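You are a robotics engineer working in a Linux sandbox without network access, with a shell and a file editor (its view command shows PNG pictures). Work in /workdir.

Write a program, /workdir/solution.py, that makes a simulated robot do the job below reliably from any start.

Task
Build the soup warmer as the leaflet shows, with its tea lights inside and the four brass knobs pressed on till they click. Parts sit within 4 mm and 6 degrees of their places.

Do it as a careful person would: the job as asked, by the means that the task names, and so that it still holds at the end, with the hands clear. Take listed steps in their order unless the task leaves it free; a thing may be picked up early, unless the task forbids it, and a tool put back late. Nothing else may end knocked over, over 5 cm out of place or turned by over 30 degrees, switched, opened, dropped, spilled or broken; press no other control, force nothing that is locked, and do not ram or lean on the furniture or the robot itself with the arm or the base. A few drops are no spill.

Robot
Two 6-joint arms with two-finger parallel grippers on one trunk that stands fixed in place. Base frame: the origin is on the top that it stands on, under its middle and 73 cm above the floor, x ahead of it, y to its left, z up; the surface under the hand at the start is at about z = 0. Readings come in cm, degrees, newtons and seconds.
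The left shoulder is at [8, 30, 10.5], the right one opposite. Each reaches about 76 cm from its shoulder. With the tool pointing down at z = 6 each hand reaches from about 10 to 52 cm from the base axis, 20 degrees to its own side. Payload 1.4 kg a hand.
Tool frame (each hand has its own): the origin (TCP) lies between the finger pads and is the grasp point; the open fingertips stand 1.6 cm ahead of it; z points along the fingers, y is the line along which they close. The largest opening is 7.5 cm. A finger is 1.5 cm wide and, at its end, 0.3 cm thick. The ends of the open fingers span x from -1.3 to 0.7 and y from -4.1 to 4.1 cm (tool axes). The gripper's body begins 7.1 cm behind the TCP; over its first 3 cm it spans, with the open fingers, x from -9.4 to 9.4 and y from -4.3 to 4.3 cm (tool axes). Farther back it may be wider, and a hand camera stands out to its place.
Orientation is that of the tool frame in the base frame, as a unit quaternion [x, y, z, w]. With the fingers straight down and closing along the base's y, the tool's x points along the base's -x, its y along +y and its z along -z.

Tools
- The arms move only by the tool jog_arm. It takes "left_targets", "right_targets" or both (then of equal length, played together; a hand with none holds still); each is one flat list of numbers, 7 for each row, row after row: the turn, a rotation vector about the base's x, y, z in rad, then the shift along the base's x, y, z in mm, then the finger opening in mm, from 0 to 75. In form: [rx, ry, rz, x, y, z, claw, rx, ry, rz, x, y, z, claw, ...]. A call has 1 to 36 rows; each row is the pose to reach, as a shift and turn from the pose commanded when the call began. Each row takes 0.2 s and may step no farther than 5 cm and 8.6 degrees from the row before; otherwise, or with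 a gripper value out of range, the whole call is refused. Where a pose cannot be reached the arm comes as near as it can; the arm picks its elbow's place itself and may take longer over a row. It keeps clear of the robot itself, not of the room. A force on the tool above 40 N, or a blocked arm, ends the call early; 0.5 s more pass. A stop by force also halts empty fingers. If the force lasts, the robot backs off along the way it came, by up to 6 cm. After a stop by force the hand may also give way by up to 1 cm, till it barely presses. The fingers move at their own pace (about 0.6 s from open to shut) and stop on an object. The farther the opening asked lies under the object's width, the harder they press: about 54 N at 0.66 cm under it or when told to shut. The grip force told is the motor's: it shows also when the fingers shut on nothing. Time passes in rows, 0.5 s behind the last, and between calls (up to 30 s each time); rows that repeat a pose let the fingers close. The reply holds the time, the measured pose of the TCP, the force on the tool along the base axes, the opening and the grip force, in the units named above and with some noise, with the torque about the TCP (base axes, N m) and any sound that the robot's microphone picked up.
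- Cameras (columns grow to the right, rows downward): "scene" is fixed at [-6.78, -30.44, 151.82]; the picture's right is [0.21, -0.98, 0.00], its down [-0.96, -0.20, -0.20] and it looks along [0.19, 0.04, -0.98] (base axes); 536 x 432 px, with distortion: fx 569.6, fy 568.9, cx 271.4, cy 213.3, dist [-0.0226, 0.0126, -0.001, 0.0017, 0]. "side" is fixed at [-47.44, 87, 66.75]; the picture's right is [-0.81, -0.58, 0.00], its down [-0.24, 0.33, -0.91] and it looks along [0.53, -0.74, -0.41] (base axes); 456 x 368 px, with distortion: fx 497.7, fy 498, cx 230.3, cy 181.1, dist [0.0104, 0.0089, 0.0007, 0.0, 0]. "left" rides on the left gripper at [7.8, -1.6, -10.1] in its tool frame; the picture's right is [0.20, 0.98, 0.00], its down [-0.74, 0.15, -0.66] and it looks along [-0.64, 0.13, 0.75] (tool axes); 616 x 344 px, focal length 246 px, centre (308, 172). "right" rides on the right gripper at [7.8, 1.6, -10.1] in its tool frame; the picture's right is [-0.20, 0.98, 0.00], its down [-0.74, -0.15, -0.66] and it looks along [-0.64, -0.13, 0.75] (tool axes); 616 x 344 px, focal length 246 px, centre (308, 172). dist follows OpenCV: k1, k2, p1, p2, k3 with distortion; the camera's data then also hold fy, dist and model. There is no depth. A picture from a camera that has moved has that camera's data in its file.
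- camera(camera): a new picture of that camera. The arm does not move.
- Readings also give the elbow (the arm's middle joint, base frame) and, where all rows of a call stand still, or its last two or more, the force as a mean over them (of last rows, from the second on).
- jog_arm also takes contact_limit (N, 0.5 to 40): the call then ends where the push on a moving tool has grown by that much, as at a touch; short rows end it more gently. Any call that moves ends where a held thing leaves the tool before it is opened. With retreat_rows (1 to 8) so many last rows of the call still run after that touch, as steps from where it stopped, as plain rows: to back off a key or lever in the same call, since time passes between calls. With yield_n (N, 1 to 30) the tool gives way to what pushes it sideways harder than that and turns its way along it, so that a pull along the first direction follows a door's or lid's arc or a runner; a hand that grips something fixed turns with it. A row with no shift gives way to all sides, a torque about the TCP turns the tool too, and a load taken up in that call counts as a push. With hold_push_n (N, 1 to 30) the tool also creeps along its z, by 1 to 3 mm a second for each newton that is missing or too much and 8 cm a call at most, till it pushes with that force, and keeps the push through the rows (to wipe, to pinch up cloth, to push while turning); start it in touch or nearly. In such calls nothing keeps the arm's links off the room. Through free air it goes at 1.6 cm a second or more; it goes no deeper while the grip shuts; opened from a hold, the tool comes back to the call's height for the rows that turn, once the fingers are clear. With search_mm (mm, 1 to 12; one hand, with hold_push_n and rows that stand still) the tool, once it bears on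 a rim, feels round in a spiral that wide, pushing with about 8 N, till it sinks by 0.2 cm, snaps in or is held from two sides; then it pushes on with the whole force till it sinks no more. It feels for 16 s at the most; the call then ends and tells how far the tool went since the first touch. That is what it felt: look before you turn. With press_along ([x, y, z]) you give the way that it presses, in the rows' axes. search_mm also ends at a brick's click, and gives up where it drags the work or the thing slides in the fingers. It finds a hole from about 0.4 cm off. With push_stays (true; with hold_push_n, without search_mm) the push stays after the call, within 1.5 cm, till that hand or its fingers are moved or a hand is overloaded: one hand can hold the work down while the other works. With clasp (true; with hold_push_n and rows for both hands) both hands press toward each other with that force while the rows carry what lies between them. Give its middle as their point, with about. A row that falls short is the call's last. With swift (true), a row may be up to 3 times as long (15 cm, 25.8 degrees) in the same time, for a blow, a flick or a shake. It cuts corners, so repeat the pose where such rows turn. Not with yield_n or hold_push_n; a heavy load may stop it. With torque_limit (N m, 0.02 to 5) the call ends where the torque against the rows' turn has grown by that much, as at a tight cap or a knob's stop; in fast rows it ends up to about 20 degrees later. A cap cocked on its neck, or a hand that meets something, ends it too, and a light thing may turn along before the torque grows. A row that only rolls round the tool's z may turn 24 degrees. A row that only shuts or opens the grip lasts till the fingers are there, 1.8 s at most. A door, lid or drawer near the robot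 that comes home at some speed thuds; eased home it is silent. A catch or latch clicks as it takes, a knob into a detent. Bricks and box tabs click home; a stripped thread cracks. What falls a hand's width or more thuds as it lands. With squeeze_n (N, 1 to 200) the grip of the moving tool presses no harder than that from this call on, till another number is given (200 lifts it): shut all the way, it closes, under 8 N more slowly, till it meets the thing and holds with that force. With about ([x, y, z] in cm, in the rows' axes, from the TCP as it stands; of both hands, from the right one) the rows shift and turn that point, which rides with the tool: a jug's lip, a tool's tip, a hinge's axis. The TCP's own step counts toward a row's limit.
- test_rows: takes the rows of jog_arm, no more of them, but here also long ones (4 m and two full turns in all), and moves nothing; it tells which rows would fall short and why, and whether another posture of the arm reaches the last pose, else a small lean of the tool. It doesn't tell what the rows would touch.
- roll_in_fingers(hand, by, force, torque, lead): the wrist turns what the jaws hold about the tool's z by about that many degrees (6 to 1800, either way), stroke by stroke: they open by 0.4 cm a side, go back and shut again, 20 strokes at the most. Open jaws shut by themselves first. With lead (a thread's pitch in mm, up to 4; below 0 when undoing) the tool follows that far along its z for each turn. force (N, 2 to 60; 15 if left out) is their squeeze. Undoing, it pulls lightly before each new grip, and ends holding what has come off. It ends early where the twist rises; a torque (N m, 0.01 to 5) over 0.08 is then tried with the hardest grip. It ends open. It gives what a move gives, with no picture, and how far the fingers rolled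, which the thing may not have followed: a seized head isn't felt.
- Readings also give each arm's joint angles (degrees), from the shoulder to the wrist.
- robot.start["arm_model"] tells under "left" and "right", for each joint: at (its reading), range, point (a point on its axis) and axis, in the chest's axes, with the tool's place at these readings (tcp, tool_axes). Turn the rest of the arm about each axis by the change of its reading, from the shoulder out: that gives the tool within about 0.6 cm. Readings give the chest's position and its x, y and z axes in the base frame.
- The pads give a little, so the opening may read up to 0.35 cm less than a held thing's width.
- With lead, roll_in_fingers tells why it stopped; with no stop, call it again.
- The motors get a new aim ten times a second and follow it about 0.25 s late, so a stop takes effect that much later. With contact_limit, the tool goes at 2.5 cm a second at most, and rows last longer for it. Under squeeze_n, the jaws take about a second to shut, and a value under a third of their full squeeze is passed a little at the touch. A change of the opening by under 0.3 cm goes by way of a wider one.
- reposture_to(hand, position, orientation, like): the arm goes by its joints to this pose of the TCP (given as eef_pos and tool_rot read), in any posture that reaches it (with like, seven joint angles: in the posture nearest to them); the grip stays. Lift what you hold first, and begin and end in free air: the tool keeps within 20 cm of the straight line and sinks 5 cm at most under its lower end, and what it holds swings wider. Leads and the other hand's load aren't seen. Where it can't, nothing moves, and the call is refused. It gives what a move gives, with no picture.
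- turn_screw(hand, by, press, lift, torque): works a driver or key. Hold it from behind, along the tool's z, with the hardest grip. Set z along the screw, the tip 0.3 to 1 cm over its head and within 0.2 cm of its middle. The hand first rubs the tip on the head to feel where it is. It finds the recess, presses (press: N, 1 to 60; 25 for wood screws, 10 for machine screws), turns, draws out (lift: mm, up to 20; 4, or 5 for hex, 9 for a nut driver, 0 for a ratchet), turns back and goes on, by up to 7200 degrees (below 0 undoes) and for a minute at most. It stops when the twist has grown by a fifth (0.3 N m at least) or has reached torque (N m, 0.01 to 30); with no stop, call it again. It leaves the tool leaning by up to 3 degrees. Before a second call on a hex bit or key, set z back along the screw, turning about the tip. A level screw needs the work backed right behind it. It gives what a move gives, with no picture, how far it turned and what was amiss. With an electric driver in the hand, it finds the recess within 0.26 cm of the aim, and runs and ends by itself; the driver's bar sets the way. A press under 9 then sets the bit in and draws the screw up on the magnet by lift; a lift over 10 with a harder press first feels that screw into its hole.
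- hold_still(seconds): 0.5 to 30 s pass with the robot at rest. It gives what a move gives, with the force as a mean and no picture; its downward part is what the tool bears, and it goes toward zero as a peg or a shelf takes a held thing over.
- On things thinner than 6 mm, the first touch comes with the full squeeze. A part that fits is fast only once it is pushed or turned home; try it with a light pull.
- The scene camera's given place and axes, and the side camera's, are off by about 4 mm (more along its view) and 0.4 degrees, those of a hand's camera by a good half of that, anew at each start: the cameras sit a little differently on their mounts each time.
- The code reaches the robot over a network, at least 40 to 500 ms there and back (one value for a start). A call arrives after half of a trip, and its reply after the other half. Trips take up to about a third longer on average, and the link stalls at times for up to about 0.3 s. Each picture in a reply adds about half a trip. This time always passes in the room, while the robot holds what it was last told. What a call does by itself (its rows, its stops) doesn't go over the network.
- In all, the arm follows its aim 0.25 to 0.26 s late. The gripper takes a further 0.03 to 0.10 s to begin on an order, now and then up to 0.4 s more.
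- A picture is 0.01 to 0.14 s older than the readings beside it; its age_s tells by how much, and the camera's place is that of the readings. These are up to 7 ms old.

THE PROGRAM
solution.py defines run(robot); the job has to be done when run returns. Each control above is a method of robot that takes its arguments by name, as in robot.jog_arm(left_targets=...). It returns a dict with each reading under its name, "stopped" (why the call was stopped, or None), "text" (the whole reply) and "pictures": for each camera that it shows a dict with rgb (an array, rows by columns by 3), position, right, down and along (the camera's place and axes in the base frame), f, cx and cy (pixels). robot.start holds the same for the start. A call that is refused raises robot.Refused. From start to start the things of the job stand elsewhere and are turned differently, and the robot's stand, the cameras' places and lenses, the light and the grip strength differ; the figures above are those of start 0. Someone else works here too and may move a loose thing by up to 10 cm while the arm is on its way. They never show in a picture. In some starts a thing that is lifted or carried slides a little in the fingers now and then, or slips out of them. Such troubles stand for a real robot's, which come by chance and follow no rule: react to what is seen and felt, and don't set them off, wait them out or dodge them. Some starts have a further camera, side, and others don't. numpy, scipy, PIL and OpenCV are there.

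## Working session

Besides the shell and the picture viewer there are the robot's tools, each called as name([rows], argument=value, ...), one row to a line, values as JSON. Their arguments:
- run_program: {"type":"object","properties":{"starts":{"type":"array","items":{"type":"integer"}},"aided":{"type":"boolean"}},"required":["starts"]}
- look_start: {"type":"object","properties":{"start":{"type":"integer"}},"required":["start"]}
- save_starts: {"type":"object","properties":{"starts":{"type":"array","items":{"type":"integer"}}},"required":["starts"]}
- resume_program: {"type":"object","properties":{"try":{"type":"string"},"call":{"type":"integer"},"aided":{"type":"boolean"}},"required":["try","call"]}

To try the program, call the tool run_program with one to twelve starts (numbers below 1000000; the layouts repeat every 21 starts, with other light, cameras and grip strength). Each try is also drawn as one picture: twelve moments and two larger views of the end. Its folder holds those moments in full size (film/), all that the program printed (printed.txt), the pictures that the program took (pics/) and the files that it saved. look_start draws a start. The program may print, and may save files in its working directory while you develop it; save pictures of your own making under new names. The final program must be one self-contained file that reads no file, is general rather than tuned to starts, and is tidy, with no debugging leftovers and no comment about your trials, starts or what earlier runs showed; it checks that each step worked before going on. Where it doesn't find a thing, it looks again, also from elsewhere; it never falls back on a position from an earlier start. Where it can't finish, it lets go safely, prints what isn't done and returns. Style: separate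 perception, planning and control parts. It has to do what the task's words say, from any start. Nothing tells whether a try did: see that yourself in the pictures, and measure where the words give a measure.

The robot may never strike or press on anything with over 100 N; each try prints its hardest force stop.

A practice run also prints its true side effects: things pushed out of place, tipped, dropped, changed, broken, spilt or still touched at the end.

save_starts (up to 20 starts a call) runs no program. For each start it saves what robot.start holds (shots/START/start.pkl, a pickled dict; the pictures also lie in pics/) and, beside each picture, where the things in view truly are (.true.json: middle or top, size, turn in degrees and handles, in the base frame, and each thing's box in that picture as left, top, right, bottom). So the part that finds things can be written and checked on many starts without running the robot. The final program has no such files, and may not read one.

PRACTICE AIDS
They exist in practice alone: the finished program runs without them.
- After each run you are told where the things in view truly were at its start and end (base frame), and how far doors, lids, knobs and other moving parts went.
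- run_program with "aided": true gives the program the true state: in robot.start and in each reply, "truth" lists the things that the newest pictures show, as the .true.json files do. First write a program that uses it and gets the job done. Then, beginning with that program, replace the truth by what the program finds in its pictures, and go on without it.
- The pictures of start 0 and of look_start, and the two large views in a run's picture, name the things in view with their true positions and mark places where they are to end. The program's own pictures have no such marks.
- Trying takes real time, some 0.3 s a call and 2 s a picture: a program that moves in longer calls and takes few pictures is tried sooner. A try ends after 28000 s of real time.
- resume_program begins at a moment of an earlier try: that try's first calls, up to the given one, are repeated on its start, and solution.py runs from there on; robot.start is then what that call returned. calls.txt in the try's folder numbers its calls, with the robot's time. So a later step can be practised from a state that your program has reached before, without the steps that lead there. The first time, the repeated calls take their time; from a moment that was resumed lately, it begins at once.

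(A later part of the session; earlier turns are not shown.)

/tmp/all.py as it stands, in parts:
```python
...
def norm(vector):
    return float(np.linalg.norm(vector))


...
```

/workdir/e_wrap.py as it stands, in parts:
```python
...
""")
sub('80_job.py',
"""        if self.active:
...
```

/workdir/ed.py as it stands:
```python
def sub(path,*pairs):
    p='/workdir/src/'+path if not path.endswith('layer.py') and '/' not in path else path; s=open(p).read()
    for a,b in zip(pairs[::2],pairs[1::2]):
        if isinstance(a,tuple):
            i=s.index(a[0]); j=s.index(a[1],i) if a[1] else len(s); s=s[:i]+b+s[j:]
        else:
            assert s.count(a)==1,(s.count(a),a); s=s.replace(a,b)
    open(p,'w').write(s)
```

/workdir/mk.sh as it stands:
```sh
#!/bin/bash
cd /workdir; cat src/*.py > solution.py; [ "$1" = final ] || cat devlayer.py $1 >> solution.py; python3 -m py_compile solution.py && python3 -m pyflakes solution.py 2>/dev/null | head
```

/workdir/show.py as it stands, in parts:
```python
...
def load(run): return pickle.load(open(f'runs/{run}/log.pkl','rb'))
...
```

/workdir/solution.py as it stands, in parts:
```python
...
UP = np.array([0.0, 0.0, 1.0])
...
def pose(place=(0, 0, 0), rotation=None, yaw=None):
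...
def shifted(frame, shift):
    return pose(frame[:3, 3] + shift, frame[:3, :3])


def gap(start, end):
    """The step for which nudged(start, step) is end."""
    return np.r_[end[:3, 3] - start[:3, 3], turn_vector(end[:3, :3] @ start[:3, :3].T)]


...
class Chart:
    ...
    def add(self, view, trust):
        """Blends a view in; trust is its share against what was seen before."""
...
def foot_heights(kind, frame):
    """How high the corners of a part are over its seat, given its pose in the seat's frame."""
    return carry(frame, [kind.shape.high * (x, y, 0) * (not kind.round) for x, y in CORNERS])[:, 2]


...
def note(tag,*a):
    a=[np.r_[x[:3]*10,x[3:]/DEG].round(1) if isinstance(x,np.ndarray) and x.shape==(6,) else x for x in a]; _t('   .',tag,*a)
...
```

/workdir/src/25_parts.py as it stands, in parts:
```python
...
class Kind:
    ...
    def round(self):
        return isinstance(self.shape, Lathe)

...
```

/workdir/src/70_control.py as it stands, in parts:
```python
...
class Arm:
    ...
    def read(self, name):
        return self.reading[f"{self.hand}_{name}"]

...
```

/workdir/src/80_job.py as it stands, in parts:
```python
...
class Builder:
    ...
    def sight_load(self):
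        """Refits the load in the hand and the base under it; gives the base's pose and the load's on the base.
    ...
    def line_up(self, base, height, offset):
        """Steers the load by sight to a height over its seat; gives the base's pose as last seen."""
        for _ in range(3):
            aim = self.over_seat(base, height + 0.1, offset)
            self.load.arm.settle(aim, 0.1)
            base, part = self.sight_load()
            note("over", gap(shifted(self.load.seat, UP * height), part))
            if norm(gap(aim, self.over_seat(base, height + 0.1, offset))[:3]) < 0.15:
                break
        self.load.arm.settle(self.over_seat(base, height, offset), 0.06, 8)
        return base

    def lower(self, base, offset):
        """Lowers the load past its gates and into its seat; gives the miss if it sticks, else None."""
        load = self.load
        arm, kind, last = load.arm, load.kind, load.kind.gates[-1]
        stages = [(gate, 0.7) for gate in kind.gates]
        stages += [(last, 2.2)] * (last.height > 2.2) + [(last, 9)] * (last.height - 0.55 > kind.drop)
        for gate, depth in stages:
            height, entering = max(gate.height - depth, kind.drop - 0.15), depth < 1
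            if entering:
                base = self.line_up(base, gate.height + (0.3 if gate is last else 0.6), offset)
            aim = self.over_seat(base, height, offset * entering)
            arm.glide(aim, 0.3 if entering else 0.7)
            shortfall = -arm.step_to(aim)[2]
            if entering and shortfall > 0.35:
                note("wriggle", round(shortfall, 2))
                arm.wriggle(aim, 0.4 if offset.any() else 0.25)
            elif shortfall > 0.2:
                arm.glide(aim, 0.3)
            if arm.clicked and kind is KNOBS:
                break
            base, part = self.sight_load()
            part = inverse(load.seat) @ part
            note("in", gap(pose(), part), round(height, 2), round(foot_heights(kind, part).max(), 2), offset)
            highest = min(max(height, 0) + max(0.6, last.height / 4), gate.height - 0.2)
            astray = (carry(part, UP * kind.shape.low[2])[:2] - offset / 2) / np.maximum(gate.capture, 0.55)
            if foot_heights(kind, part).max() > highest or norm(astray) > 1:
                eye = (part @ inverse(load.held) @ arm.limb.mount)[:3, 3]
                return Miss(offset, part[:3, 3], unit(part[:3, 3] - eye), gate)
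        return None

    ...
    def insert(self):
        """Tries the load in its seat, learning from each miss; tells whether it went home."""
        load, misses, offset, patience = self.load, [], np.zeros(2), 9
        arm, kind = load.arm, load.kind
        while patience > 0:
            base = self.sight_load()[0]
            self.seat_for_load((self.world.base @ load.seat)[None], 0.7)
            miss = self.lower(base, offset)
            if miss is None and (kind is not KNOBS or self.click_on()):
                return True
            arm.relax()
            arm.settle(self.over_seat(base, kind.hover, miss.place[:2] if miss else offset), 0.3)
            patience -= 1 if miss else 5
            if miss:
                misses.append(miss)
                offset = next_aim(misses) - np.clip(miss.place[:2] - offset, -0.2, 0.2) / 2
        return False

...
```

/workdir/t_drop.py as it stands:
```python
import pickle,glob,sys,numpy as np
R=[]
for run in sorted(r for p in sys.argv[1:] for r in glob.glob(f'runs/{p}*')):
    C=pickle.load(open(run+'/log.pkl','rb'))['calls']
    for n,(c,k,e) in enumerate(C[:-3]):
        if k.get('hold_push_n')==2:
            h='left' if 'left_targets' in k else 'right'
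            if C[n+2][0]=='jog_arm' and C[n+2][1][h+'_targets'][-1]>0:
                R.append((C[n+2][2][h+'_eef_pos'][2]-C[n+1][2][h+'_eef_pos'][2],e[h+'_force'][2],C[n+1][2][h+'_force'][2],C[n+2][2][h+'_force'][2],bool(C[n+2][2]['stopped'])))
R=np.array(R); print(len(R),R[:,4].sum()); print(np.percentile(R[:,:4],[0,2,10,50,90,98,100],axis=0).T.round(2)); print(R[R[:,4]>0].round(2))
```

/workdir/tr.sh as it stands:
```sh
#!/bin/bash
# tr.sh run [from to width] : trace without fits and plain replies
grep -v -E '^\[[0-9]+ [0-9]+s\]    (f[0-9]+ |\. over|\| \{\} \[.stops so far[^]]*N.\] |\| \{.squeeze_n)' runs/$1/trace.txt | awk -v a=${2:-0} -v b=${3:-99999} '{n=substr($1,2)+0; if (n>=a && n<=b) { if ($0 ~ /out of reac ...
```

run_program(starts=[129,136,137,138,139,140,141,142,143,144,145,146], aided=true)

```text
start 129: the program ran to its end; ended at 1148 s after 912 calls; force stops 0; side effects: none; picture: runs/036_start129/film.png
truly, at the start (base frame, cm): warmer base middle [36.7, 21.1, 4.8], turned -74.0 degrees; candle cup middle [12.2, 42.0, 0.9], turned -82.0 degrees; tea light middle [27.0, 50.3, 1.8], turned 1.0 degrees; candle cup middle [20.7, 14.0, 0.9], turned -9.0 degrees; tea light middle [5.6, 48.2, 0.9], turned -160.0 degrees; candle cup middle [19.6, 69.2, 0.9], turned -49.0 degrees; tea light middle [30.4, 70.1, 0.9], turned 73.0 degrees; long flower tile middle [42.5, -9.3, 3.7], turned -91.0 degrees; long flower tile middle [37.1, -9.2, 3.7], turned -91.0 degrees; short flower tile middle [31.5, -2.2, 3.7], turned -91.0 degrees; short flower tile middle [31.1, -15.8, 3.7], turned -91.0 degrees; warmer grate middle [39.0, 50.5, 2.4], turned -90.0 degrees; brass corner knob middle [21.5, -29.8, 0.9], turned 32.0 degrees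; brass corner knob middle [58.0, -2.9, 0.9], turned 29.0 degrees; brass corner knob middle [51.4, -10.6, 0.9], turned -86.0 degrees; brass corner knob middle [27.7, -1.9, 1.8], turned 89.0 degrees
truly, at the end (base frame, cm): warmer base middle [36.7, 21.1, 4.8], turned -74.0 degrees; candle cup middle [35.2, 26.9, 2.7], turned -128.0 degrees; tea light middle [36.6, 21.0, 3.1], turned -55.0 degrees; candle cup middle [36.6, 21.1, 2.7], turned 25.0 degrees; tea light middle [35.2, 26.8, 3.1], turned 79.0 degrees; candle cup middle [38.3, 15.4, 2.7], turned -140.0 degrees; tea light middle [38.3, 15.5, 3.1], turned -16.0 degrees; long flower tile middle [42.0, 22.5, 4.6], turned -74.0 degrees; long flower tile middle [31.4, 19.6, 4.6], turned -74.0 degrees; short flower tile middle [33.9, 30.8, 4.6], turned 16.0 degrees; short flower tile middle [39.5, 11.4, 4.6], turned 16.0 degrees; warmer grate middle [36.8, 21.0, 8.1], turned -74.0 degrees; brass corner knob middle [44.7, 12.9, 9.4], turned 138.0 degrees; brass corner knob middle [39.3, 32.2, 9.4], turned 75.0 degrees; brass corner knob middle [34.1, 10.0, 9.4], turned -57.0 degrees; brass corner knob middle [28.7, 29.3, 9.4], turned 105.0 degrees
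seated 15 calls 912 time 1147.7 cpu 177 |

start 136: the program ran to its end; ended at 1081 s after 852 calls; force stops 0; side effects: none; picture: runs/036_start136/film.png
truly, at the start (base frame, cm): warmer base middle [33.0, 20.0, 4.8], turned -90.0 degrees; candle cup middle [27.6, 47.3, 1.8], turned -105.0 degrees; tea light middle [36.1, 72.4, 0.9], turned 95.0 degrees; candle cup middle [10.7, 45.6, 0.9], turned -39.0 degrees; tea light middle [22.3, 30.3, 0.9], turned 3.0 degrees; candle cup middle [15.7, 18.8, 0.9], turned 5.0 degrees; tea light middle [7.4, 65.0, 0.9], turned 158.0 degrees; long flower tile middle [41.2, -12.6, 3.7], turned -93.0 degrees; long flower tile middle [35.8, -12.3, 3.7], turned -93.0 degrees; short flower tile middle [30.4, -5.2, 3.7], turned -93.0 degrees; short flower tile middle [29.6, -18.7, 3.7], turned -93.0 degrees; warmer grate middle [39.0, 50.5, 2.4], turned -90.0 degrees; brass corner knob middle [44.5, 22.7, 0.9], turned -148.0 degrees; brass corner knob middle [23.3, 4.4, 0.9], turned -13.0 degrees; brass corner knob middle [45.0, 13.2, 0.9], turned 178.0 degrees; brass corner knob middle [19.4, 10.1, 0.9], turned -48.0 degrees
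truly, at the end (base frame, cm): warmer base middle [33.0, 20.0, 4.8], turned -90.0 degrees; candle cup middle [32.9, 20.1, 2.7], turned -163.0 degrees; tea light middle [32.8, 14.0, 3.1], turned 5.0 degrees; candle cup middle [32.9, 14.0, 2.7], turned -174.0 degrees; tea light middle [32.8, 26.0, 3.1], turned -149.0 degrees; candle cup middle [32.9, 26.1, 2.7], turned -30.0 degrees; tea light middle [32.9, 19.9, 3.1], turned 55.0 degrees; long flower tile middle [27.5, 20.0, 4.6], turned -90.0 degrees; long flower tile middle [38.4, 20.0, 4.6], turned -90.0 degrees; short flower tile middle [32.9, 30.0, 4.6], turned 0.0 degrees; short flower tile middle [33.0, 10.0, 4.6], turned -180.0 degrees; warmer grate middle [33.0, 20.1, 8.1], turned -90.0 degrees; brass corner knob middle [38.5, 30.0, 9.4], turned -88.0 degrees; brass corner knob middle [27.5, 30.0, 9.4], turned 62.0 degrees; brass corner knob middle [38.5, 10.0, 9.4], turned 104.0 degrees; brass corner knob middle [27.5, 10.0, 9.4], turned -17.0 degrees
seated 15 calls 852 time 1081.2 cpu 106 |

start 137: the program ran to its end; ended at 1030 s after 823 calls; force stops 0; side effects: none; picture: runs/036_start137/film.png
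truly, at the start (base frame, cm): warmer base middle [30.0, -5.0, 4.8], turned -94.0 degrees; candle cup middle [2.9, 14.1, 0.9], turned 111.0 degrees; tea light middle [42.5, 6.6, 0.9], turned 161.0 degrees; candle cup middle [19.6, 44.8, 1.4], turned 20.0 degrees; tea light middle [20.0, 35.2, 1.8], turned -103.0 degrees; candle cup middle [9.1, -5.2, 0.9], turned 114.0 degrees; tea light middle [18.1, 20.0, 1.6], turned -174.0 degrees; long flower tile middle [44.2, -35.5, 3.7], turned -90.0 degrees; long flower tile middle [38.8, -35.5, 3.7], turned -90.0 degrees; short flower tile middle [33.0, -28.7, 3.7], turned -90.0 degrees; short flower tile middle [33.0, -42.3, 3.7], turned -90.0 degrees; warmer grate middle [38.5, 29.3, 2.4], turned -90.0 degrees; brass corner knob middle [16.8, -4.4, 0.9], turned -166.0 degrees; brass corner knob middle [41.3, -14.9, 0.9], turned 170.0 degrees; brass corner knob middle [14.0, -30.9, 0.9], turned -153.0 degrees; brass corner knob middle [25.2, -49.3, 1.8], turned 83.0 degrees
truly, at the end (base frame, cm): warmer base middle [30.0, -5.0, 4.8], turned -94.0 degrees; candle cup middle [30.4, 1.1, 2.7], turned 118.0 degrees; tea light middle [30.1, -5.0, 3.1], turned 127.0 degrees; candle cup middle [30.0, -4.9, 2.7], turned -133.0 degrees; tea light middle [30.3, 1.1, 3.1], turned 162.0 degrees; candle cup middle [29.5, -11.0, 2.7], turned 109.0 degrees; tea light middle [29.6, -10.9, 3.1], turned 97.0 degrees; long flower tile middle [24.5, -4.5, 4.6], turned 86.0 degrees; long flower tile middle [35.5, -5.3, 4.6], turned 86.0 degrees; short flower tile middle [30.7, 4.9, 4.6], turned 176.0 degrees; short flower tile middle [29.3, -15.0, 4.6], turned -4.0 degrees; warmer grate middle [29.9, -4.9, 8.1], turned -94.0 degrees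; brass corner knob middle [23.8, -14.6, 9.4], turned 159.0 degrees; brass corner knob middle [34.8, -15.3, 9.4], turned 164.0 degrees; brass corner knob middle [25.2, 5.3, 9.4], turned -144.0 degrees; brass corner knob middle [36.2, 4.6, 9.4], turned -110.0 degrees
seated 15 calls 823 time 1029.7 cpu 122 | 96 the left arm did not get to a place

start 138: the program ran to its end; ended at 894 s after 702 calls; force stops 0; side effects: none; picture: runs/036_start138/film.png
truly, at the start (base frame, cm): warmer base middle [35.1, 17.7, 4.8], turned -93.0 degrees; candle cup middle [29.2, 71.6, 0.9], turned 152.0 degrees; tea light middle [25.1, 40.2, 1.8], turned -64.0 degrees; candle cup middle [13.6, 52.7, 0.9], turned 43.0 degrees; tea light middle [11.9, 43.9, 0.9], turned -104.0 degrees; candle cup middle [17.0, 28.8, 0.9], turned -106.0 degrees; tea light middle [12.2, 14.3, 0.9], turned 134.0 degrees; long flower tile middle [43.9, -10.4, 3.7], turned -89.0 degrees; long flower tile middle [38.5, -10.5, 3.7], turned -89.0 degrees; short flower tile middle [32.6, -3.8, 3.7], turned -89.0 degrees; short flower tile middle [32.8, -17.4, 3.7], turned -89.0 degrees; warmer grate middle [39.0, 50.5, 2.4], turned -90.0 degrees; brass corner knob middle [8.8, -7.0, 0.9], turned 47.0 degrees; brass corner knob middle [13.5, 2.8, 0.9], turned -44.0 degrees; brass corner knob middle [28.5, -14.8, 1.8], turned 29.0 degrees; brass corner knob middle [14.3, -6.8, 0.9], turned 78.0 degrees
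truly, at the end (base frame, cm): warmer base middle [35.1, 17.7, 4.8], turned -93.0 degrees; candle cup middle [35.4, 23.5, 2.7], turned 105.0 degrees; tea light middle [35.1, 17.5, 3.1], turned -127.0 degrees; candle cup middle [34.8, 11.5, 2.7], turned -67.0 degrees; tea light middle [34.7, 11.4, 3.1], turned 118.0 degrees; candle cup middle [35.1, 17.6, 2.7], turned 146.0 degrees; tea light middle [35.4, 23.5, 3.1], turned 146.0 degrees; long flower tile middle [29.6, 18.0, 4.6], turned -93.0 degrees; long flower tile middle [40.5, 17.3, 4.6], turned -93.0 degrees; short flower tile middle [35.7, 27.6, 4.6], turned -3.0 degrees; short flower tile middle [34.5, 7.6, 4.6], turned 177.0 degrees; warmer grate middle [35.2, 17.6, 8.1], turned -94.0 degrees; brass corner knob middle [29.0, 8.0, 9.4], turned 90.0 degrees; brass corner knob middle [30.2, 28.0, 9.4], turned 28.0 degrees; brass corner knob middle [40.0, 7.4, 9.4], turned 56.0 degrees; brass corner knob middle [41.2, 27.3, 9.4], turned 150.0 degrees
seated 15 calls 702 time 893.6 cpu 130 |

start 139: the program ran to its end; ended at 977 s after 772 calls; force stops 0; side effects: none; picture: runs/036_start139/film.png
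truly, at the start (base frame, cm): warmer base middle [35.6, -20.9, 4.8], turned -100.0 degrees; candle cup middle [20.5, -16.0, 0.9], turned -147.0 degrees; tea light middle [21.6, 25.0, 1.6], turned -61.0 degrees; candle cup middle [28.2, 10.5, 1.8], turned -90.0 degrees; tea light middle [9.0, 1.3, 0.9], turned 161.0 degrees; candle cup middle [25.7, -2.9, 1.8], turned 141.0 degrees; tea light middle [9.6, 11.4, 0.9], turned -154.0 degrees; long flower tile middle [44.2, -50.5, 3.7], turned -90.0 degrees; long flower tile middle [38.8, -50.5, 3.7], turned -90.0 degrees; short flower tile middle [33.0, -43.7, 3.7], turned -90.0 degrees; short flower tile middle [33.0, -57.3, 3.7], turned -90.0 degrees; warmer grate middle [39.0, 10.5, 2.4], turned -90.0 degrees; brass corner knob middle [25.8, -63.0, 1.8], turned -20.0 degrees; brass corner knob middle [32.2, -65.6, 1.3], turned 23.0 degrees; brass corner knob middle [58.3, -47.6, 0.9], turned 37.0 degrees; brass corner knob middle [20.9, -62.7, 1.8], turned -5.0 degrees
truly, at the end (base frame, cm): warmer base middle [35.6, -20.9, 4.8], turned -100.0 degrees; candle cup middle [34.5, -26.9, 2.7], turned -98.0 degrees; tea light middle [36.5, -15.0, 3.1], turned 96.0 degrees; candle cup middle [35.4, -21.0, 2.7], turned -91.0 degrees; tea light middle [34.3, -26.9, 3.1], turned 120.0 degrees; candle cup middle [36.6, -15.1, 2.7], turned 95.0 degrees; tea light middle [35.4, -20.9, 3.1], turned 145.0 degrees; long flower tile middle [41.1, -21.8, 4.6], turned 80.0 degrees; long flower tile middle [30.2, -19.9, 4.6], turned 80.0 degrees; short flower tile middle [33.9, -30.8, 4.6], turned -10.0 degrees; short flower tile middle [37.4, -11.0, 4.6], turned -10.0 degrees; warmer grate middle [35.7, -20.9, 8.1], turned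 -100.0 degrees; brass corner knob middle [28.4, -29.8, 9.4], turned 29.0 degrees; brass corner knob middle [39.2, -31.7, 9.4], turned 107.0 degrees; brass corner knob middle [42.7, -12.1, 9.4], turned 56.0 degrees; brass corner knob middle [31.9, -10.1, 9.4], turned 89.0 degrees
seated 15 calls 772 time 976.7 cpu 102 |

start 140: the program ran to its end; ended at 1222 s after 1058 calls; force stops 0; side effects: none; picture: runs/036_start140/film.png
truly, at the start (base frame, cm): warmer base middle [36.1, 22.7, 4.8], turned -92.0 degrees; candle cup middle [27.3, 64.8, 1.7], turned -84.0 degrees; tea light middle [21.5, 63.0, 1.8], turned -90.0 degrees; candle cup middle [28.2, 50.5, 1.8], turned -90.0 degrees; tea light middle [7.1, 48.7, 0.9], turned -43.0 degrees; candle cup middle [24.0, 41.2, 1.8], turned -7.0 degrees; tea light middle [17.0, 24.0, 0.9], turned -82.0 degrees; long flower tile middle [42.9, -9.4, 3.7], turned -92.0 degrees; long flower tile middle [37.5, -9.2, 3.7], turned -92.0 degrees; short flower tile middle [31.9, -2.3, 3.7], turned -92.0 degrees; short flower tile middle [31.5, -15.9, 3.7], turned -92.0 degrees; warmer grate middle [39.0, 50.5, 2.4], turned -90.0 degrees; brass corner knob middle [35.4, 4.2, 1.8], turned 75.0 degrees; brass corner knob middle [22.3, 12.8, 0.9], turned -130.0 degrees; brass corner knob middle [29.6, -24.9, 1.1], turned 1.0 degrees; brass corner knob middle [22.2, -31.1, 0.9], turned -123.0 degrees
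truly, at the end (base frame, cm): warmer base middle [36.1, 22.7, 4.8], turned -92.0 degrees; candle cup middle [36.0, 22.7, 2.7], turned 148.0 degrees; tea light middle [35.9, 16.5, 3.1], turned 179.0 degrees; candle cup middle [36.4, 28.7, 2.7], turned -90.0 degrees; tea light middle [36.0, 22.6, 3.1], turned -164.0 degrees; candle cup middle [35.9, 16.6, 2.7], turned -69.0 degrees; tea light middle [36.5, 28.8, 3.1], turned -67.0 degrees; long flower tile middle [41.6, 22.5, 4.6], turned -92.0 degrees; long flower tile middle [30.6, 22.9, 4.6], turned -92.0 degrees; short flower tile middle [35.8, 12.8, 4.6], turned -2.0 degrees; short flower tile middle [36.4, 32.7, 4.6], turned -2.0 degrees; warmer grate middle [36.2, 22.7, 8.1], turned -92.0 degrees; brass corner knob middle [30.3, 12.9, 9.4], turned 89.0 degrees; brass corner knob middle [30.9, 32.9, 9.4], turned -58.0 degrees; brass corner knob middle [41.3, 12.6, 9.4], turned -166.0 degrees; brass corner knob middle [41.9, 32.6, 9.4], turned 41.0 degrees
seated 15 calls 1058 time 1221.9 cpu 129 | 281 a cup does not go into its seat

start 141: the program ran to its end; ended at 1359 s after 902 calls; force stops 0; side effects: none; picture: runs/036_start141/film.png
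truly, at the start (base frame, cm): warmer base middle [31.7, 7.9, 4.8], turned -87.0 degrees; candle cup middle [19.1, 44.8, 1.8], turned -163.0 degrees; tea light middle [23.5, 56.5, 0.9], turned 5.0 degrees; candle cup middle [44.1, 19.5, 0.9], turned -82.0 degrees; tea light middle [19.3, 15.9, 0.9], turned -29.0 degrees; candle cup middle [19.4, 26.0, 1.8], turned -100.0 degrees; tea light middle [19.0, 0.7, 0.9], turned 177.0 degrees; long flower tile middle [44.2, -20.5, 3.7], turned -90.0 degrees; long flower tile middle [38.8, -20.5, 3.7], turned -90.0 degrees; short flower tile middle [33.0, -13.7, 3.7], turned -90.0 degrees; short flower tile middle [33.0, -27.3, 3.7], turned -90.0 degrees; warmer grate middle [37.6, 38.8, 2.4], turned -89.0 degrees; brass corner knob middle [11.7, -10.7, 0.9], turned 59.0 degrees; brass corner knob middle [51.6, -18.0, 0.9], turned 114.0 degrees; brass corner knob middle [17.9, -19.1, 1.3], turned -15.0 degrees; brass corner knob middle [45.2, -5.4, 1.3], turned 59.0 degrees
truly, at the end (base frame, cm): warmer base middle [31.7, 7.9, 4.8], turned -87.0 degrees; candle cup middle [32.1, 2.1, 2.7], turned 94.0 degrees; tea light middle [31.5, 13.9, 3.1], turned -95.0 degrees; candle cup middle [31.7, 8.0, 2.7], turned -123.0 degrees; tea light middle [32.0, 2.1, 3.1], turned 36.0 degrees; candle cup middle [31.5, 13.9, 2.7], turned -169.0 degrees; tea light middle [31.7, 8.1, 3.1], turned -135.0 degrees; long flower tile middle [37.3, 8.2, 4.6], turned -87.0 degrees; long flower tile middle [26.3, 7.8, 4.6], turned -87.0 degrees; short flower tile middle [31.3, 18.0, 4.6], turned 3.0 degrees; short flower tile middle [32.3, -2.1, 4.6], turned -177.0 degrees; warmer grate middle [31.7, 8.0, 8.1], turned -87.0 degrees; brass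 corner knob middle [26.7, -2.3, 9.4], turned 48.0 degrees; brass corner knob middle [37.7, -1.8, 9.4], turned 178.0 degrees; brass corner knob middle [25.8, 17.7, 9.4], turned 159.0 degrees; brass corner knob middle [36.8, 18.2, 9.4], turned 138.0 degrees
seated 15 calls 902 time 1358.3 cpu 126 |

start 142: the program ran to its end; ended at 965 s after 702 calls; force stops 0; side effects: none; picture: runs/036_start142/film.png
truly, at the start (base frame, cm): warmer base middle [26.7, 19.9, 4.8], turned -73.0 degrees; candle cup middle [25.4, 53.7, 1.8], turned 93.0 degrees; tea light middle [27.7, 42.5, 1.8], turned -130.0 degrees; candle cup middle [4.3, 46.1, 0.9], turned -108.0 degrees; tea light middle [31.7, 66.1, 1.3], turned 112.0 degrees; candle cup middle [5.9, 63.4, 0.9], turned 93.0 degrees; tea light middle [21.1, 36.8, 1.8], turned 83.0 degrees; long flower tile middle [43.0, -10.5, 3.7], turned -89.0 degrees; long flower tile middle [37.6, -10.6, 3.7], turned -89.0 degrees; short flower tile middle [31.7, -3.9, 3.7], turned -89.0 degrees; short flower tile middle [32.0, -17.5, 3.7], turned -89.0 degrees; warmer grate middle [39.0, 50.5, 2.4], turned -90.0 degrees; brass corner knob middle [11.6, 16.8, 0.9], turned -91.0 degrees; brass corner knob middle [45.0, 21.2, 0.9], turned 56.0 degrees; brass corner knob middle [9.3, 5.8, 0.9], turned -26.0 degrees; brass corner knob middle [28.3, -9.5, 1.8], turned 95.0 degrees
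truly, at the end (base frame, cm): warmer base middle [26.7, 19.9, 4.8], turned -73.0 degrees; candle cup middle [26.7, 19.9, 2.7], turned 17.0 degrees; tea light middle [26.6, 20.1, 3.1], turned 173.0 degrees; candle cup middle [28.5, 14.3, 2.7], turned 103.0 degrees; tea light middle [24.8, 25.5, 3.1], turned 58.0 degrees; candle cup middle [24.9, 25.6, 2.7], turned -37.0 degrees; tea light middle [28.6, 14.4, 3.1], turned -6.0 degrees; long flower tile middle [21.5, 18.3, 4.6], turned -73.0 degrees; long flower tile middle [32.1, 21.4, 4.6], turned -73.0 degrees; short flower tile middle [23.8, 29.5, 4.6], turned 17.0 degrees; short flower tile middle [29.6, 10.3, 4.6], turned -163.0 degrees; warmer grate middle [26.8, 19.9, 8.1], turned -72.0 degrees; brass corner knob middle [35.0, 11.9, 9.4], turned -88.0 degrees; brass corner knob middle [24.4, 8.7, 9.4], turned -2.0 degrees; brass corner knob middle [29.0, 31.0, 9.4], turned 22.0 degrees; brass corner knob middle [18.5, 27.8, 9.4], turned 170.0 degrees
seated 15 calls 702 time 965.2 cpu 112 |

start 143: the program ran to its end; ended at 1201 s after 843 calls; force stops 0; side effects: none; picture: runs/036_start143/film.png
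truly, at the start (base frame, cm): warmer base middle [36.4, -8.7, 4.8], turned -101.0 degrees; candle cup middle [25.8, 41.8, 0.9], turned -50.0 degrees; tea light middle [14.1, 22.2, 0.9], turned 72.0 degrees; candle cup middle [22.1, 10.1, 1.8], turned -169.0 degrees; tea light middle [37.5, 41.1, 0.9], turned -89.0 degrees; candle cup middle [12.1, -2.6, 0.9], turned 18.0 degrees; tea light middle [13.4, 7.4, 0.9], turned -51.0 degrees; long flower tile middle [44.2, -40.5, 3.7], turned -90.0 degrees; long flower tile middle [38.8, -40.5, 3.7], turned -90.0 degrees; short flower tile middle [33.0, -33.7, 3.7], turned -90.0 degrees; short flower tile middle [33.0, -47.3, 3.7], turned -90.0 degrees; warmer grate middle [39.0, 20.5, 2.4], turned -90.0 degrees; brass corner knob middle [59.9, -40.2, 0.9], turned -87.0 degrees; brass corner knob middle [29.2, -38.0, 1.8], turned 110.0 degrees; brass corner knob middle [13.6, -43.0, 0.9], turned -10.0 degrees; brass corner knob middle [38.5, -22.6, 0.9], turned 120.0 degrees
truly, at the end (base frame, cm): warmer base middle [36.4, -8.7, 4.8], turned -101.0 degrees; candle cup middle [37.5, -2.7, 2.7], turned 179.0 degrees; tea light middle [36.4, -8.9, 3.1], turned 1.0 degrees; candle cup middle [36.4, -8.8, 2.7], turned 149.0 degrees; tea light middle [37.4, -2.8, 3.1], turned -144.0 degrees; candle cup middle [35.2, -14.6, 2.7], turned -24.0 degrees; tea light middle [35.2, -14.7, 3.1], turned -94.0 degrees; long flower tile middle [41.8, -9.7, 4.6], turned 79.0 degrees; long flower tile middle [31.0, -7.5, 4.6], turned 79.0 degrees; short flower tile middle [34.5, -18.5, 4.6], turned -11.0 degrees; short flower tile middle [38.4, 1.2, 4.6], turned -11.0 degrees; warmer grate middle [36.3, -8.7, 8.1], turned -101.0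 degrees; brass corner knob middle [32.9, 2.2, 9.4], turned -24.0 degrees; brass corner knob middle [29.0, -17.4, 9.4], turned 159.0 degrees; brass corner knob middle [39.8, -19.6, 9.4], turned 99.0 degrees; brass corner knob middle [43.7, 0.1, 9.4], turned -153.0 degrees
seated 15 calls 843 time 1200.4 cpu 114 |

start 144: the program ran to its end; ended at 1046 s after 845 calls; force stops 0; side effects: none; picture: runs/036_start144/film.png
truly, at the start (base frame, cm): warmer base middle [30.0, 13.7, 4.8], turned 174.0 degrees; candle cup middle [39.9, 31.4, 0.9], turned 16.0 degrees; tea light middle [23.4, 54.6, 1.8], turned -116.0 degrees; candle cup middle [5.5, 52.6, 0.9], turned 84.0 degrees; tea light middle [20.8, 44.2, 1.8], turned -176.0 degrees; candle cup middle [15.3, 33.1, 0.9], turned 154.0 degrees; tea light middle [14.5, 44.9, 0.9], turned 46.0 degrees; long flower tile middle [44.2, -10.5, 3.7], turned -90.0 degrees; long flower tile middle [38.8, -10.5, 3.7], turned -90.0 degrees; short flower tile middle [33.0, -3.7, 3.7], turned -90.0 degrees; short flower tile middle [33.0, -17.3, 3.7], turned -90.0 degrees; warmer grate middle [39.0, 50.5, 2.4], turned -90.0 degrees; brass corner knob middle [8.9, 3.1, 0.9], turned -68.0 degrees; brass corner knob middle [20.6, 26.5, 0.9], turned 126.0 degrees; brass corner knob middle [20.5, -21.9, 1.8], turned 60.0 degrees; brass corner knob middle [26.5, -7.2, 1.8], turned 102.0 degrees
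truly, at the end (base frame, cm): warmer base middle [30.0, 13.7, 4.8], turned 174.0 degrees; candle cup middle [29.9, 13.8, 2.7], turned -20.0 degrees; tea light middle [29.9, 13.9, 3.1], turned 148.0 degrees; candle cup middle [24.0, 14.3, 2.7], turned 35.0 degrees; tea light middle [23.9, 14.2, 3.1], turned 101.0 degrees; candle cup middle [35.9, 13.2, 2.7], turned 144.0 degrees; tea light middle [35.8, 13.2, 3.1], turned -73.0 degrees; long flower tile middle [29.5, 8.2, 4.6], turned 174.0 degrees; long flower tile middle [30.6, 19.2, 4.6], turned -6.0 degrees; short flower tile middle [39.9, 12.8, 4.6], turned -96.0 degrees; short flower tile middle [20.0, 14.8, 4.6], turned -96.0 degrees; warmer grate middle [29.9, 13.7, 8.1], turned 174.0 degrees; brass corner knob middle [19.4, 9.3, 9.4], turned -44.0 degrees; brass corner knob middle [40.5, 18.2, 9.4], turned 46.0 degrees; brass corner knob middle [39.3, 7.2, 9.4], turned 69.0 degrees; brass corner knob middle [20.6, 20.2, 9.4], turned 141.0 degrees
seated 15 calls 845 time 1045.9 cpu 130 |

start 145: the program ran to its end; ended at 908 s after 755 calls; force stops 0; side effects: none; picture: runs/036_start145/film.png
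truly, at the start (base frame, cm): warmer base middle [35.7, 1.3, 4.8], turned 74.0 degrees; candle cup middle [34.0, 49.7, 0.9], turned 39.0 degrees; tea light middle [13.1, 46.3, 0.9], turned -155.0 degrees; candle cup middle [17.9, -2.8, 0.9], turned -106.0 degrees; tea light middle [11.6, 13.6, 0.9], turned -163.0 degrees; candle cup middle [20.4, 5.7, 0.9], turned 50.0 degrees; tea light middle [21.5, 17.9, 1.8], turned -93.0 degrees; long flower tile middle [43.0, -29.9, 3.7], turned -92.0 degrees; long flower tile middle [37.6, -29.8, 3.7], turned -92.0 degrees; short flower tile middle [32.0, -22.8, 3.7], turned -92.0 degrees; short flower tile middle [31.6, -36.4, 3.7], turned -92.0 degrees; warmer grate middle [39.0, 30.5, 2.4], turned -90.0 degrees; brass corner knob middle [22.8, -32.4, 1.8], turned -56.0 degrees; brass corner knob middle [15.8, -8.9, 0.9], turned -44.0 degrees; brass corner knob middle [5.9, -45.4, 0.9], turned -89.0 degrees; brass corner knob middle [27.3, -36.0, 1.8], turned -128.0 degrees
truly, at the end (base frame, cm): warmer base middle [35.7, 1.3, 4.8], turned 74.0 degrees; candle cup middle [37.5, 7.1, 2.7], turned -51.0 degrees; tea light middle [34.0, -4.5, 3.1], turned 68.0 degrees; candle cup middle [34.1, -4.6, 2.7], turned -122.0 degrees; tea light middle [35.7, 1.1, 3.1], turned -165.0 degrees; candle cup middle [35.6, 1.2, 2.7], turned 18.0 degrees; tea light middle [37.6, 7.2, 3.1], turned -107.0 degrees; long flower tile middle [30.4, 2.9, 4.6], turned -106.0 degrees; long flower tile middle [41.0, -0.2, 4.6], turned -106.0 degrees; short flower tile middle [38.6, 10.9, 4.6], turned 164.0 degrees; short flower tile middle [32.9, -8.3, 4.6], turned -16.0 degrees; warmer grate middle [35.7, 1.4, 8.1], turned -106.0 degrees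; brass corner knob middle [38.1, -9.9, 9.4], turned 18.0 degrees; brass corner knob middle [33.2, 12.4, 9.4], turned -15.0 degrees; brass corner knob middle [43.8, 9.3, 9.4], turned 149.0 degrees; brass corner knob middle [27.6, -6.8, 9.4], turned -55.0 degrees
seated 15 calls 755 time 907.6 cpu 110 |

start 146: the program ran to its end; ended at 927 s after 722 calls; force stops 0; side effects: none; picture: runs/036_start146/film.png
truly, at the start (base frame, cm): warmer base middle [29.2, -21.2, 4.8], turned 157.0 degrees; candle cup middle [21.3, 29.5, 0.9], turned 162.0 degrees; tea light middle [6.3, 13.5, 0.9], turned -87.0 degrees; candle cup middle [11.5, 1.2, 0.9], turned -141.0 degrees; tea light middle [43.9, -5.8, 0.9], turned -50.0 degrees; candle cup middle [26.0, 0.2, 1.8], turned 5.0 degrees; tea light middle [22.7, 10.8, 1.8], turned 5.0 degrees; long flower tile middle [44.2, -50.5, 3.7], turned -90.0 degrees; long flower tile middle [38.8, -50.5, 3.7], turned -90.0 degrees; short flower tile middle [33.0, -43.7, 3.7], turned -90.0 degrees; short flower tile middle [33.0, -57.3, 3.7], turned -90.0 degrees; warmer grate middle [39.0, 10.5, 2.4], turned -90.0 degrees; brass corner knob middle [4.4, -47.0, 0.9], turned -97.0 degrees; brass corner knob middle [15.7, -32.6, 1.1], turned -148.0 degrees; brass corner knob middle [25.6, -37.3, 1.8], turned -112.0 degrees; brass corner knob middle [12.7, -70.0, 0.9], turned -18.0 degrees
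truly, at the end (base frame, cm): warmer base middle [29.2, -21.2, 4.8], turned 157.0 degrees; candle cup middle [34.6, -23.5, 2.7], turned 4.0 degrees; tea light middle [34.5, -23.5, 3.1], turned 174.0 degrees; candle cup middle [29.3, -21.3, 2.7], turned 163.0 degrees; tea light middle [23.6, -18.7, 3.1], turned -103.0 degrees; candle cup middle [23.6, -18.8, 2.7], turned -34.0 degrees; tea light middle [29.3, -21.4, 3.1], turned -36.0 degrees; long flower tile middle [27.0, -26.2, 4.6], turned -23.0 degrees; long flower tile middle [31.5, -16.1, 4.6], turned -23.0 degrees; short flower tile middle [20.0, -17.2, 4.6], turned 67.0 degrees; short flower tile middle [38.4, -25.1, 4.6], turned 66.0 degrees; warmer grate middle [29.2, -21.2, 8.1], turned -24.0 degrees; brass corner knob middle [40.6, -20.1, 9.4], turned 60.0 degrees; brass corner knob middle [17.8, -22.3, 9.4], turned -161.0 degrees; brass corner knob middle [22.2, -12.2, 9.4], turned -47.0 degrees; brass corner knob middle [36.2, -30.2, 9.4], turned 49.0 degrees
seated 15 calls 722 time 927.2 cpu 102 |
```

```bash
cd /workdir; cp -r src old/src_036; cat > t_end.py <<'E'
import pickle,glob,sys,numpy as np,collections
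S={'cup':[(x,0) for x in(0,6,-6)],'tea':[(x,0) for x in(0,6,-6)],'long':[(0,5.5),(0,-5.5)],'short':[(10,0),(-10,0)],'grate':[(0,0)],'knob':[(a,b) for a in(10,-10) for b in(5.5,-5.5)]}
Z={'cup':2.7,'tea':3.1,'long':4.6,'short':4.6,'grate':8.1,'knob':9.4}
R=collections.defaultdict(list)
for run in sorted(r for p in sys.argv[1:] for r in glob.glob(f'runs/{p}*')):
    C=pickle.load(open(run+'/log.pkl','rb'))['calls']
    if 'seated 15' not in open(run+'/printed.txt').read(): continue
    T=[c[2]['truth'] for c in C if c[0]=='camera']; last={}
    for ts in T[len(T)//3:]:
        b=[t for t in ts if 'base' in t['name']]
        if not b: continue
        b=b[0]; a=np.radians(b['yaw']); M=np.array([[np.cos(a),np.sin(a)],[-np.sin(a),np.cos(a)]])
        for t in ts:
            for k in S:
                if k in t['name'] and abs(t['centre'][2]-Z[k])<.35:
                    p=M@(np.array(t['centre'][:2])-b['centre'][:2]); d=np.linalg.norm(p-np.array(S[k]),axis=1)
                    if d.min()<1.5: last[k,d.argmin()]=(round(d.min(),2),t['tilt'],round(t['centre'][2]-Z[k],1),run[5:])
    for (k,i),v in last.items(): R[k].append(v)
for k,v in R.items(): v.sort(); print(k,len(v),'median',v[len(v)//2][0],[(float(x[0]),x[3]) for x in v[-3:]],'tilt',max(x[1] for x in v),'dz',max(abs(x[2]) for x in v))
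E
timeout 500 python3 t_end.py 032 033 035 036; timeout 100 python3 t_drop.py 036; ./tr.sh 036_start137 85 100 140; ./tr.sh 036_start140 150 300 130 | head -40
```

```text
cup 129 median 0.1 [(0.22, '033_start114'), (0.22, '036_start139'), (0.23, '032_start110')] tilt 0 dz 0.0
tea 129 median 0.18 [(0.31, '032_start117'), (0.31, '035_start135'), (0.32, '036_start138')] tilt 0 dz 0.0
long 86 median 0.09 [(0.19, '033_start120'), (0.21, '032_start117'), (0.21, '036_start141')] tilt 0 dz 0.0
short 86 median 0.08 [(0.17, '035_start132'), (0.17, '036_start141'), (0.24, '035_start128')] tilt 0 dz 0.0
grate 43 median 0.1 [(0.14, '036_start129'), (0.14, '036_start137'), (0.14, '036_start138')] tilt 0 dz 0.0
knob 172 median 0.06 [(0.15, '035_start128'), (0.15, '036_start141'), (0.15, '036_start145')] tilt 0 dz 0.0
24 0.0
[[-0.45 -0.42 -0.38 -0.21  0.02  0.08  0.08]
 [ 4.9   5.04  5.86  6.65  8.    9.08  9.4 ]
 [-0.6  -0.51 -0.01  2.65  4.27  5.46  5.6 ]
 [-0.8  -0.52  0.    2.85  5.    5.79  6.3 ]]
[]
[86] . in [0.1 -0.6 -0.6 -0. -0. -0. ] -0.15 -0.06 [0. 0.]
[88] confirm cup 1 right
[89] -> truth [29.6, -11.1, 2.7] y109.0 T0 SEATED
[89] examine cup[1.8 13.6 0.8]T0 left
[93] ? (row 35: the arm would meet the robot's body; short by 0.6 cm and 1.0 
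[93] TROUBLE the left arm cannot get to a place
[94] ? (row 28: joint 6 at its end (1 is at the shoulder); short by 0.8 cm an
 REACH 96 the arm would meet the robot's body; short by 0.4 cm and 2.0 degrees
[96] TROUBLE the left arm did not get to a place
[96] -> truth [2.9, 14.1, 0.9] y111.0 T0 cup[1.8 13.6 0.8]T0 cup[19.5 43.9 0.8]T0
[96] recover
[97] examine cup[1.8 13.6 0.8]T0 left
[98] ? (row 36: the arm would meet the robot's body; short by 0.8 cm and 1.0 
[98] TROUBLE the left arm cannot get to a place
[154] seat 0
[162] . wriggle 0.46
[164] . in [1.6 -1.6 3.3 -0.2 -0.8 -0.3] -0.15 0.33 [0. 0.]
[180] . wriggle 0.53
[182] . in [6.1 2. 3.9 0. -1.6 -0. ] -0.15 0.39 [0.12 0.16]
[193] . wriggle 0.53
[195] . in [5. 0.5 3.8 0.1 -1.1 -0.4] -0.15 0.38 [0.18 0.02]
[204] . wriggle 0.53
[206] . in [1.9 -1.8 3.3 -0.6 -0.3 -0.2] -0.15 0.33 [-0.26 -0.05]
[223] . wriggle 0.55
[225] . in [4.4 1.7 3.9 0. -1.1 -0.2] -0.15 0.39 [0.22 0.14]
[236] . wriggle 0.49
[238] . in [2.2 -1.7 3.4 -0.4 -1.1 -0.1] -0.15 0.34 [-0.14 -0.13]
[254] . wriggle 0.55
[256] . in [3.3 2.2 3.9 0.2 -0.6 0. ] -0.15 0.39 [-0.22 0.14]
[265] . wriggle 0.5
[267] . in [3.4 -2.1 3.4 -0.3 -1.5 -0.2] -0.15 0.34 [-0.1 -0.16]
[276] . wriggle 0.57
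[278] . in [6.9 2.8 3.9 0.3 -2.3 0.2] -0.15 0.39 [-0.14 0.18]
[281] TROUBLE a cup does not go into its seat
[281] -> truth [36.6, 22.7, 5.3] y178.0 T1 NOT
[281] recover
[282] set_down
[287] | {'contact_limit': 15} [] [0.6, 0.7, 1.0] 4.64 27.6
[289] examine cup[12. 9. 1.]T0l left
[295] -> truth [11.9, 9.2, 0.9] y135.0 T0 cup[11.9 9.2 0.9]T0l-0.01
[295] pick left cup[11.9 9.2 0.9]T0l c2.0 ->0 [35.8 23. 2.6]T0 pitch0
```

```bash
cd /workdir; python3 - <<'E'
from ed import sub
sub('80_job.py',
'''            base, part = self.sight_load()
            note("over", gap(shifted(self.load.seat, UP * height), part))
''','''            base = self.sight_load()[0]
''',
'''                note("wriggle", round(shortfall, 2))
''','',
'''            note("in", gap(pose(), part), round(height, 2), round(foot_heights(kind, part).max(), 2), offset)
''','')
E
./mk.sh final; grep -nE "\bnote\(|open\(|pickle|truth|print\(|imwrite|sleep" solution.py; awk 'length>120{print FILENAME":"FNR}' solution.py; wc solution.py; sed -n 1,40p solution.py; grep -n "#" solution.py | grep -v "=====" | cut -c1-170 | sed -E 's/^([0-9]+):.*(# .*)/\1 \2/'
python3 - <<'E'
import ast,collections
src=open('/workdir/solution.py').read(); t=ast.parse(src)
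c=collections.Counter()
for n in ast.walk(t):
    if isinstance(n,ast.Name) and isinstance(n.ctx,ast.Load): c[n.id]+=1
    if isinstance(n,ast.Attribute) and isinstance(n.ctx,ast.Load): c[n.attr]+=1
d=set()
for n in ast.walk(t):
    if isinstance(n,(ast.FunctionDef,ast.ClassDef)): d.add(n.name)
    if isinstance(n,ast.Name) and isinstance(n.ctx,ast.Store): d.add(n.id)
    if isinstance(n,ast.Attribute) and isinstance(n.ctx,ast.Store): d.add(n.attr)
    if isinstance(n,ast.alias): d.add(n.asname or n.name)
print('unused',[x for x in d if not c[x] and not x.startswith('_')])
import builtins
a={n.arg for n in ast.walk(t) if isinstance(n,ast.arg)}|{n.name for n in ast.walk(t) if isinstance(n,ast.ExceptHandler)}
print('undefined',{n.id for n in ast.walk(t) if isinstance(n,ast.Name) and isinstance(n.ctx,ast.Load)}-d-a-set(dir(builtins)))
E
```

```text
2294:        print("An arm could not be folded away.")
2304:        print(f"Not done, because {trouble}. Still to be fitted: {missing}.")
  2305  14037 116544 solution.py
"""Builds the soup warmer: cups, tea lights, tiles, grate and knobs, in the leaflet's order."""

import contextlib
import copy
import itertools
import math
import re
from collections import namedtuple
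from dataclasses import dataclass, field, replace

import cv2
import numpy as np
from scipy.linalg import block_diag
from scipy.sparse.csgraph import dijkstra
from scipy.spatial.transform import Rotation

# =====================================================================================
# GEOMETRY: poses are 4 x 4 matrices, lengths are cm, angles are radians
# =====================================================================================

DEG = math.pi / 180
UP = np.array([0.0, 0.0, 1.0])
HANDS = ("left", "right")
CORNERS = list(itertools.product((-1, 1), repeat=2))


def other_hand(hand):
    return HANDS[hand == "left"]


def turn(vector):
    """Rotation matrix of a rotation vector."""
    return cv2.Rodrigues(np.asarray(vector, float))[0]


def turn_vector(rotation):
    """Rotation vector of a rotation matrix."""
    r = rotation
    axis = np.array([r[2, 1] - r[1, 2], r[0, 2] - r[2, 0], r[1, 0] - r[0, 1]]) / 2
    sine, cosine = math.sqrt(axis @ axis), (r[0, 0] + r[1, 1] + r[2, 2] - 1) / 2
18 # GEOMETRY: poses are 4 x 4 matrices, lengths are cm, angles are radians
138 # an outline drawn on a face
328 # THE KIT AND ITS SURROUNDINGS: a part's frame lies at its middle, the base's on the table
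370 # from the middle between the boards
382 # A height over the seat at which a part can catch, and how far off in x and y it may be and still pass.
384 # What takes a part, how far it lies under the part's seat, and how much a sight of it counts.
396 # between the pads
397 # of the fingers as they come down round it
398 # newtons
399 # at which it can catch on what receives it, from the top down
400 # height over its seat at which it is let go
401 # how far it can shift once it is let go
402 # by how much its face may lean for each cm that it is over its seat
465 # until the table is seen, the wall is taken to be close by
512 # PERCEPTION: pictures, and shapes fitted to the edges in them
660 # PERCEPTION: finding things on a map of the table that is laid out from the pictures
666 # What marks a round kind out: the weights of log red, green and blue in its cue, five radii from its core
667 # outward, the cue's fall across its edge, the unevenness that it may have, and its excess over the table.
754 # less swayed by shadow than the cue itself
962 # Each fit is paired with the number of edge points that it must gain to be believed.
990 # THE ROBOT'S BUILD: kinematics, the hand's shape and the correction of the readings
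1225 # PLANNING: clearance, paths, viewpoints and grasps
1228 # One hand's taking a thing to a seat (index) or to a free spot (no index); the kind says how the thing is held.
1230 # Where a part was aimed, where it stuck, the line of sight to it, all in its seat's frame, and the gate that it met.
1300 # by how much the hand may brush past things
1301 # by how much more it may close in on the robot, whose own check then has the last word
1586 # CONTROL: one arm's moves, corrected by its readings
1597 # the last three come of a fit or a plan with no solution
1611 # newtons that the force reading may show with nothing touched
1616 # of the commanded place over the told one
1746 # THE JOB: moving the arms in turn
1838 # THE JOB: finding out where things are
1967 # THE JOB: handling the parts
1977 # where it is first looked for if it slips out
1978 # in the base's frame, once the part is over it
1979 # as the last view showed it
unused []
undefined set()
```

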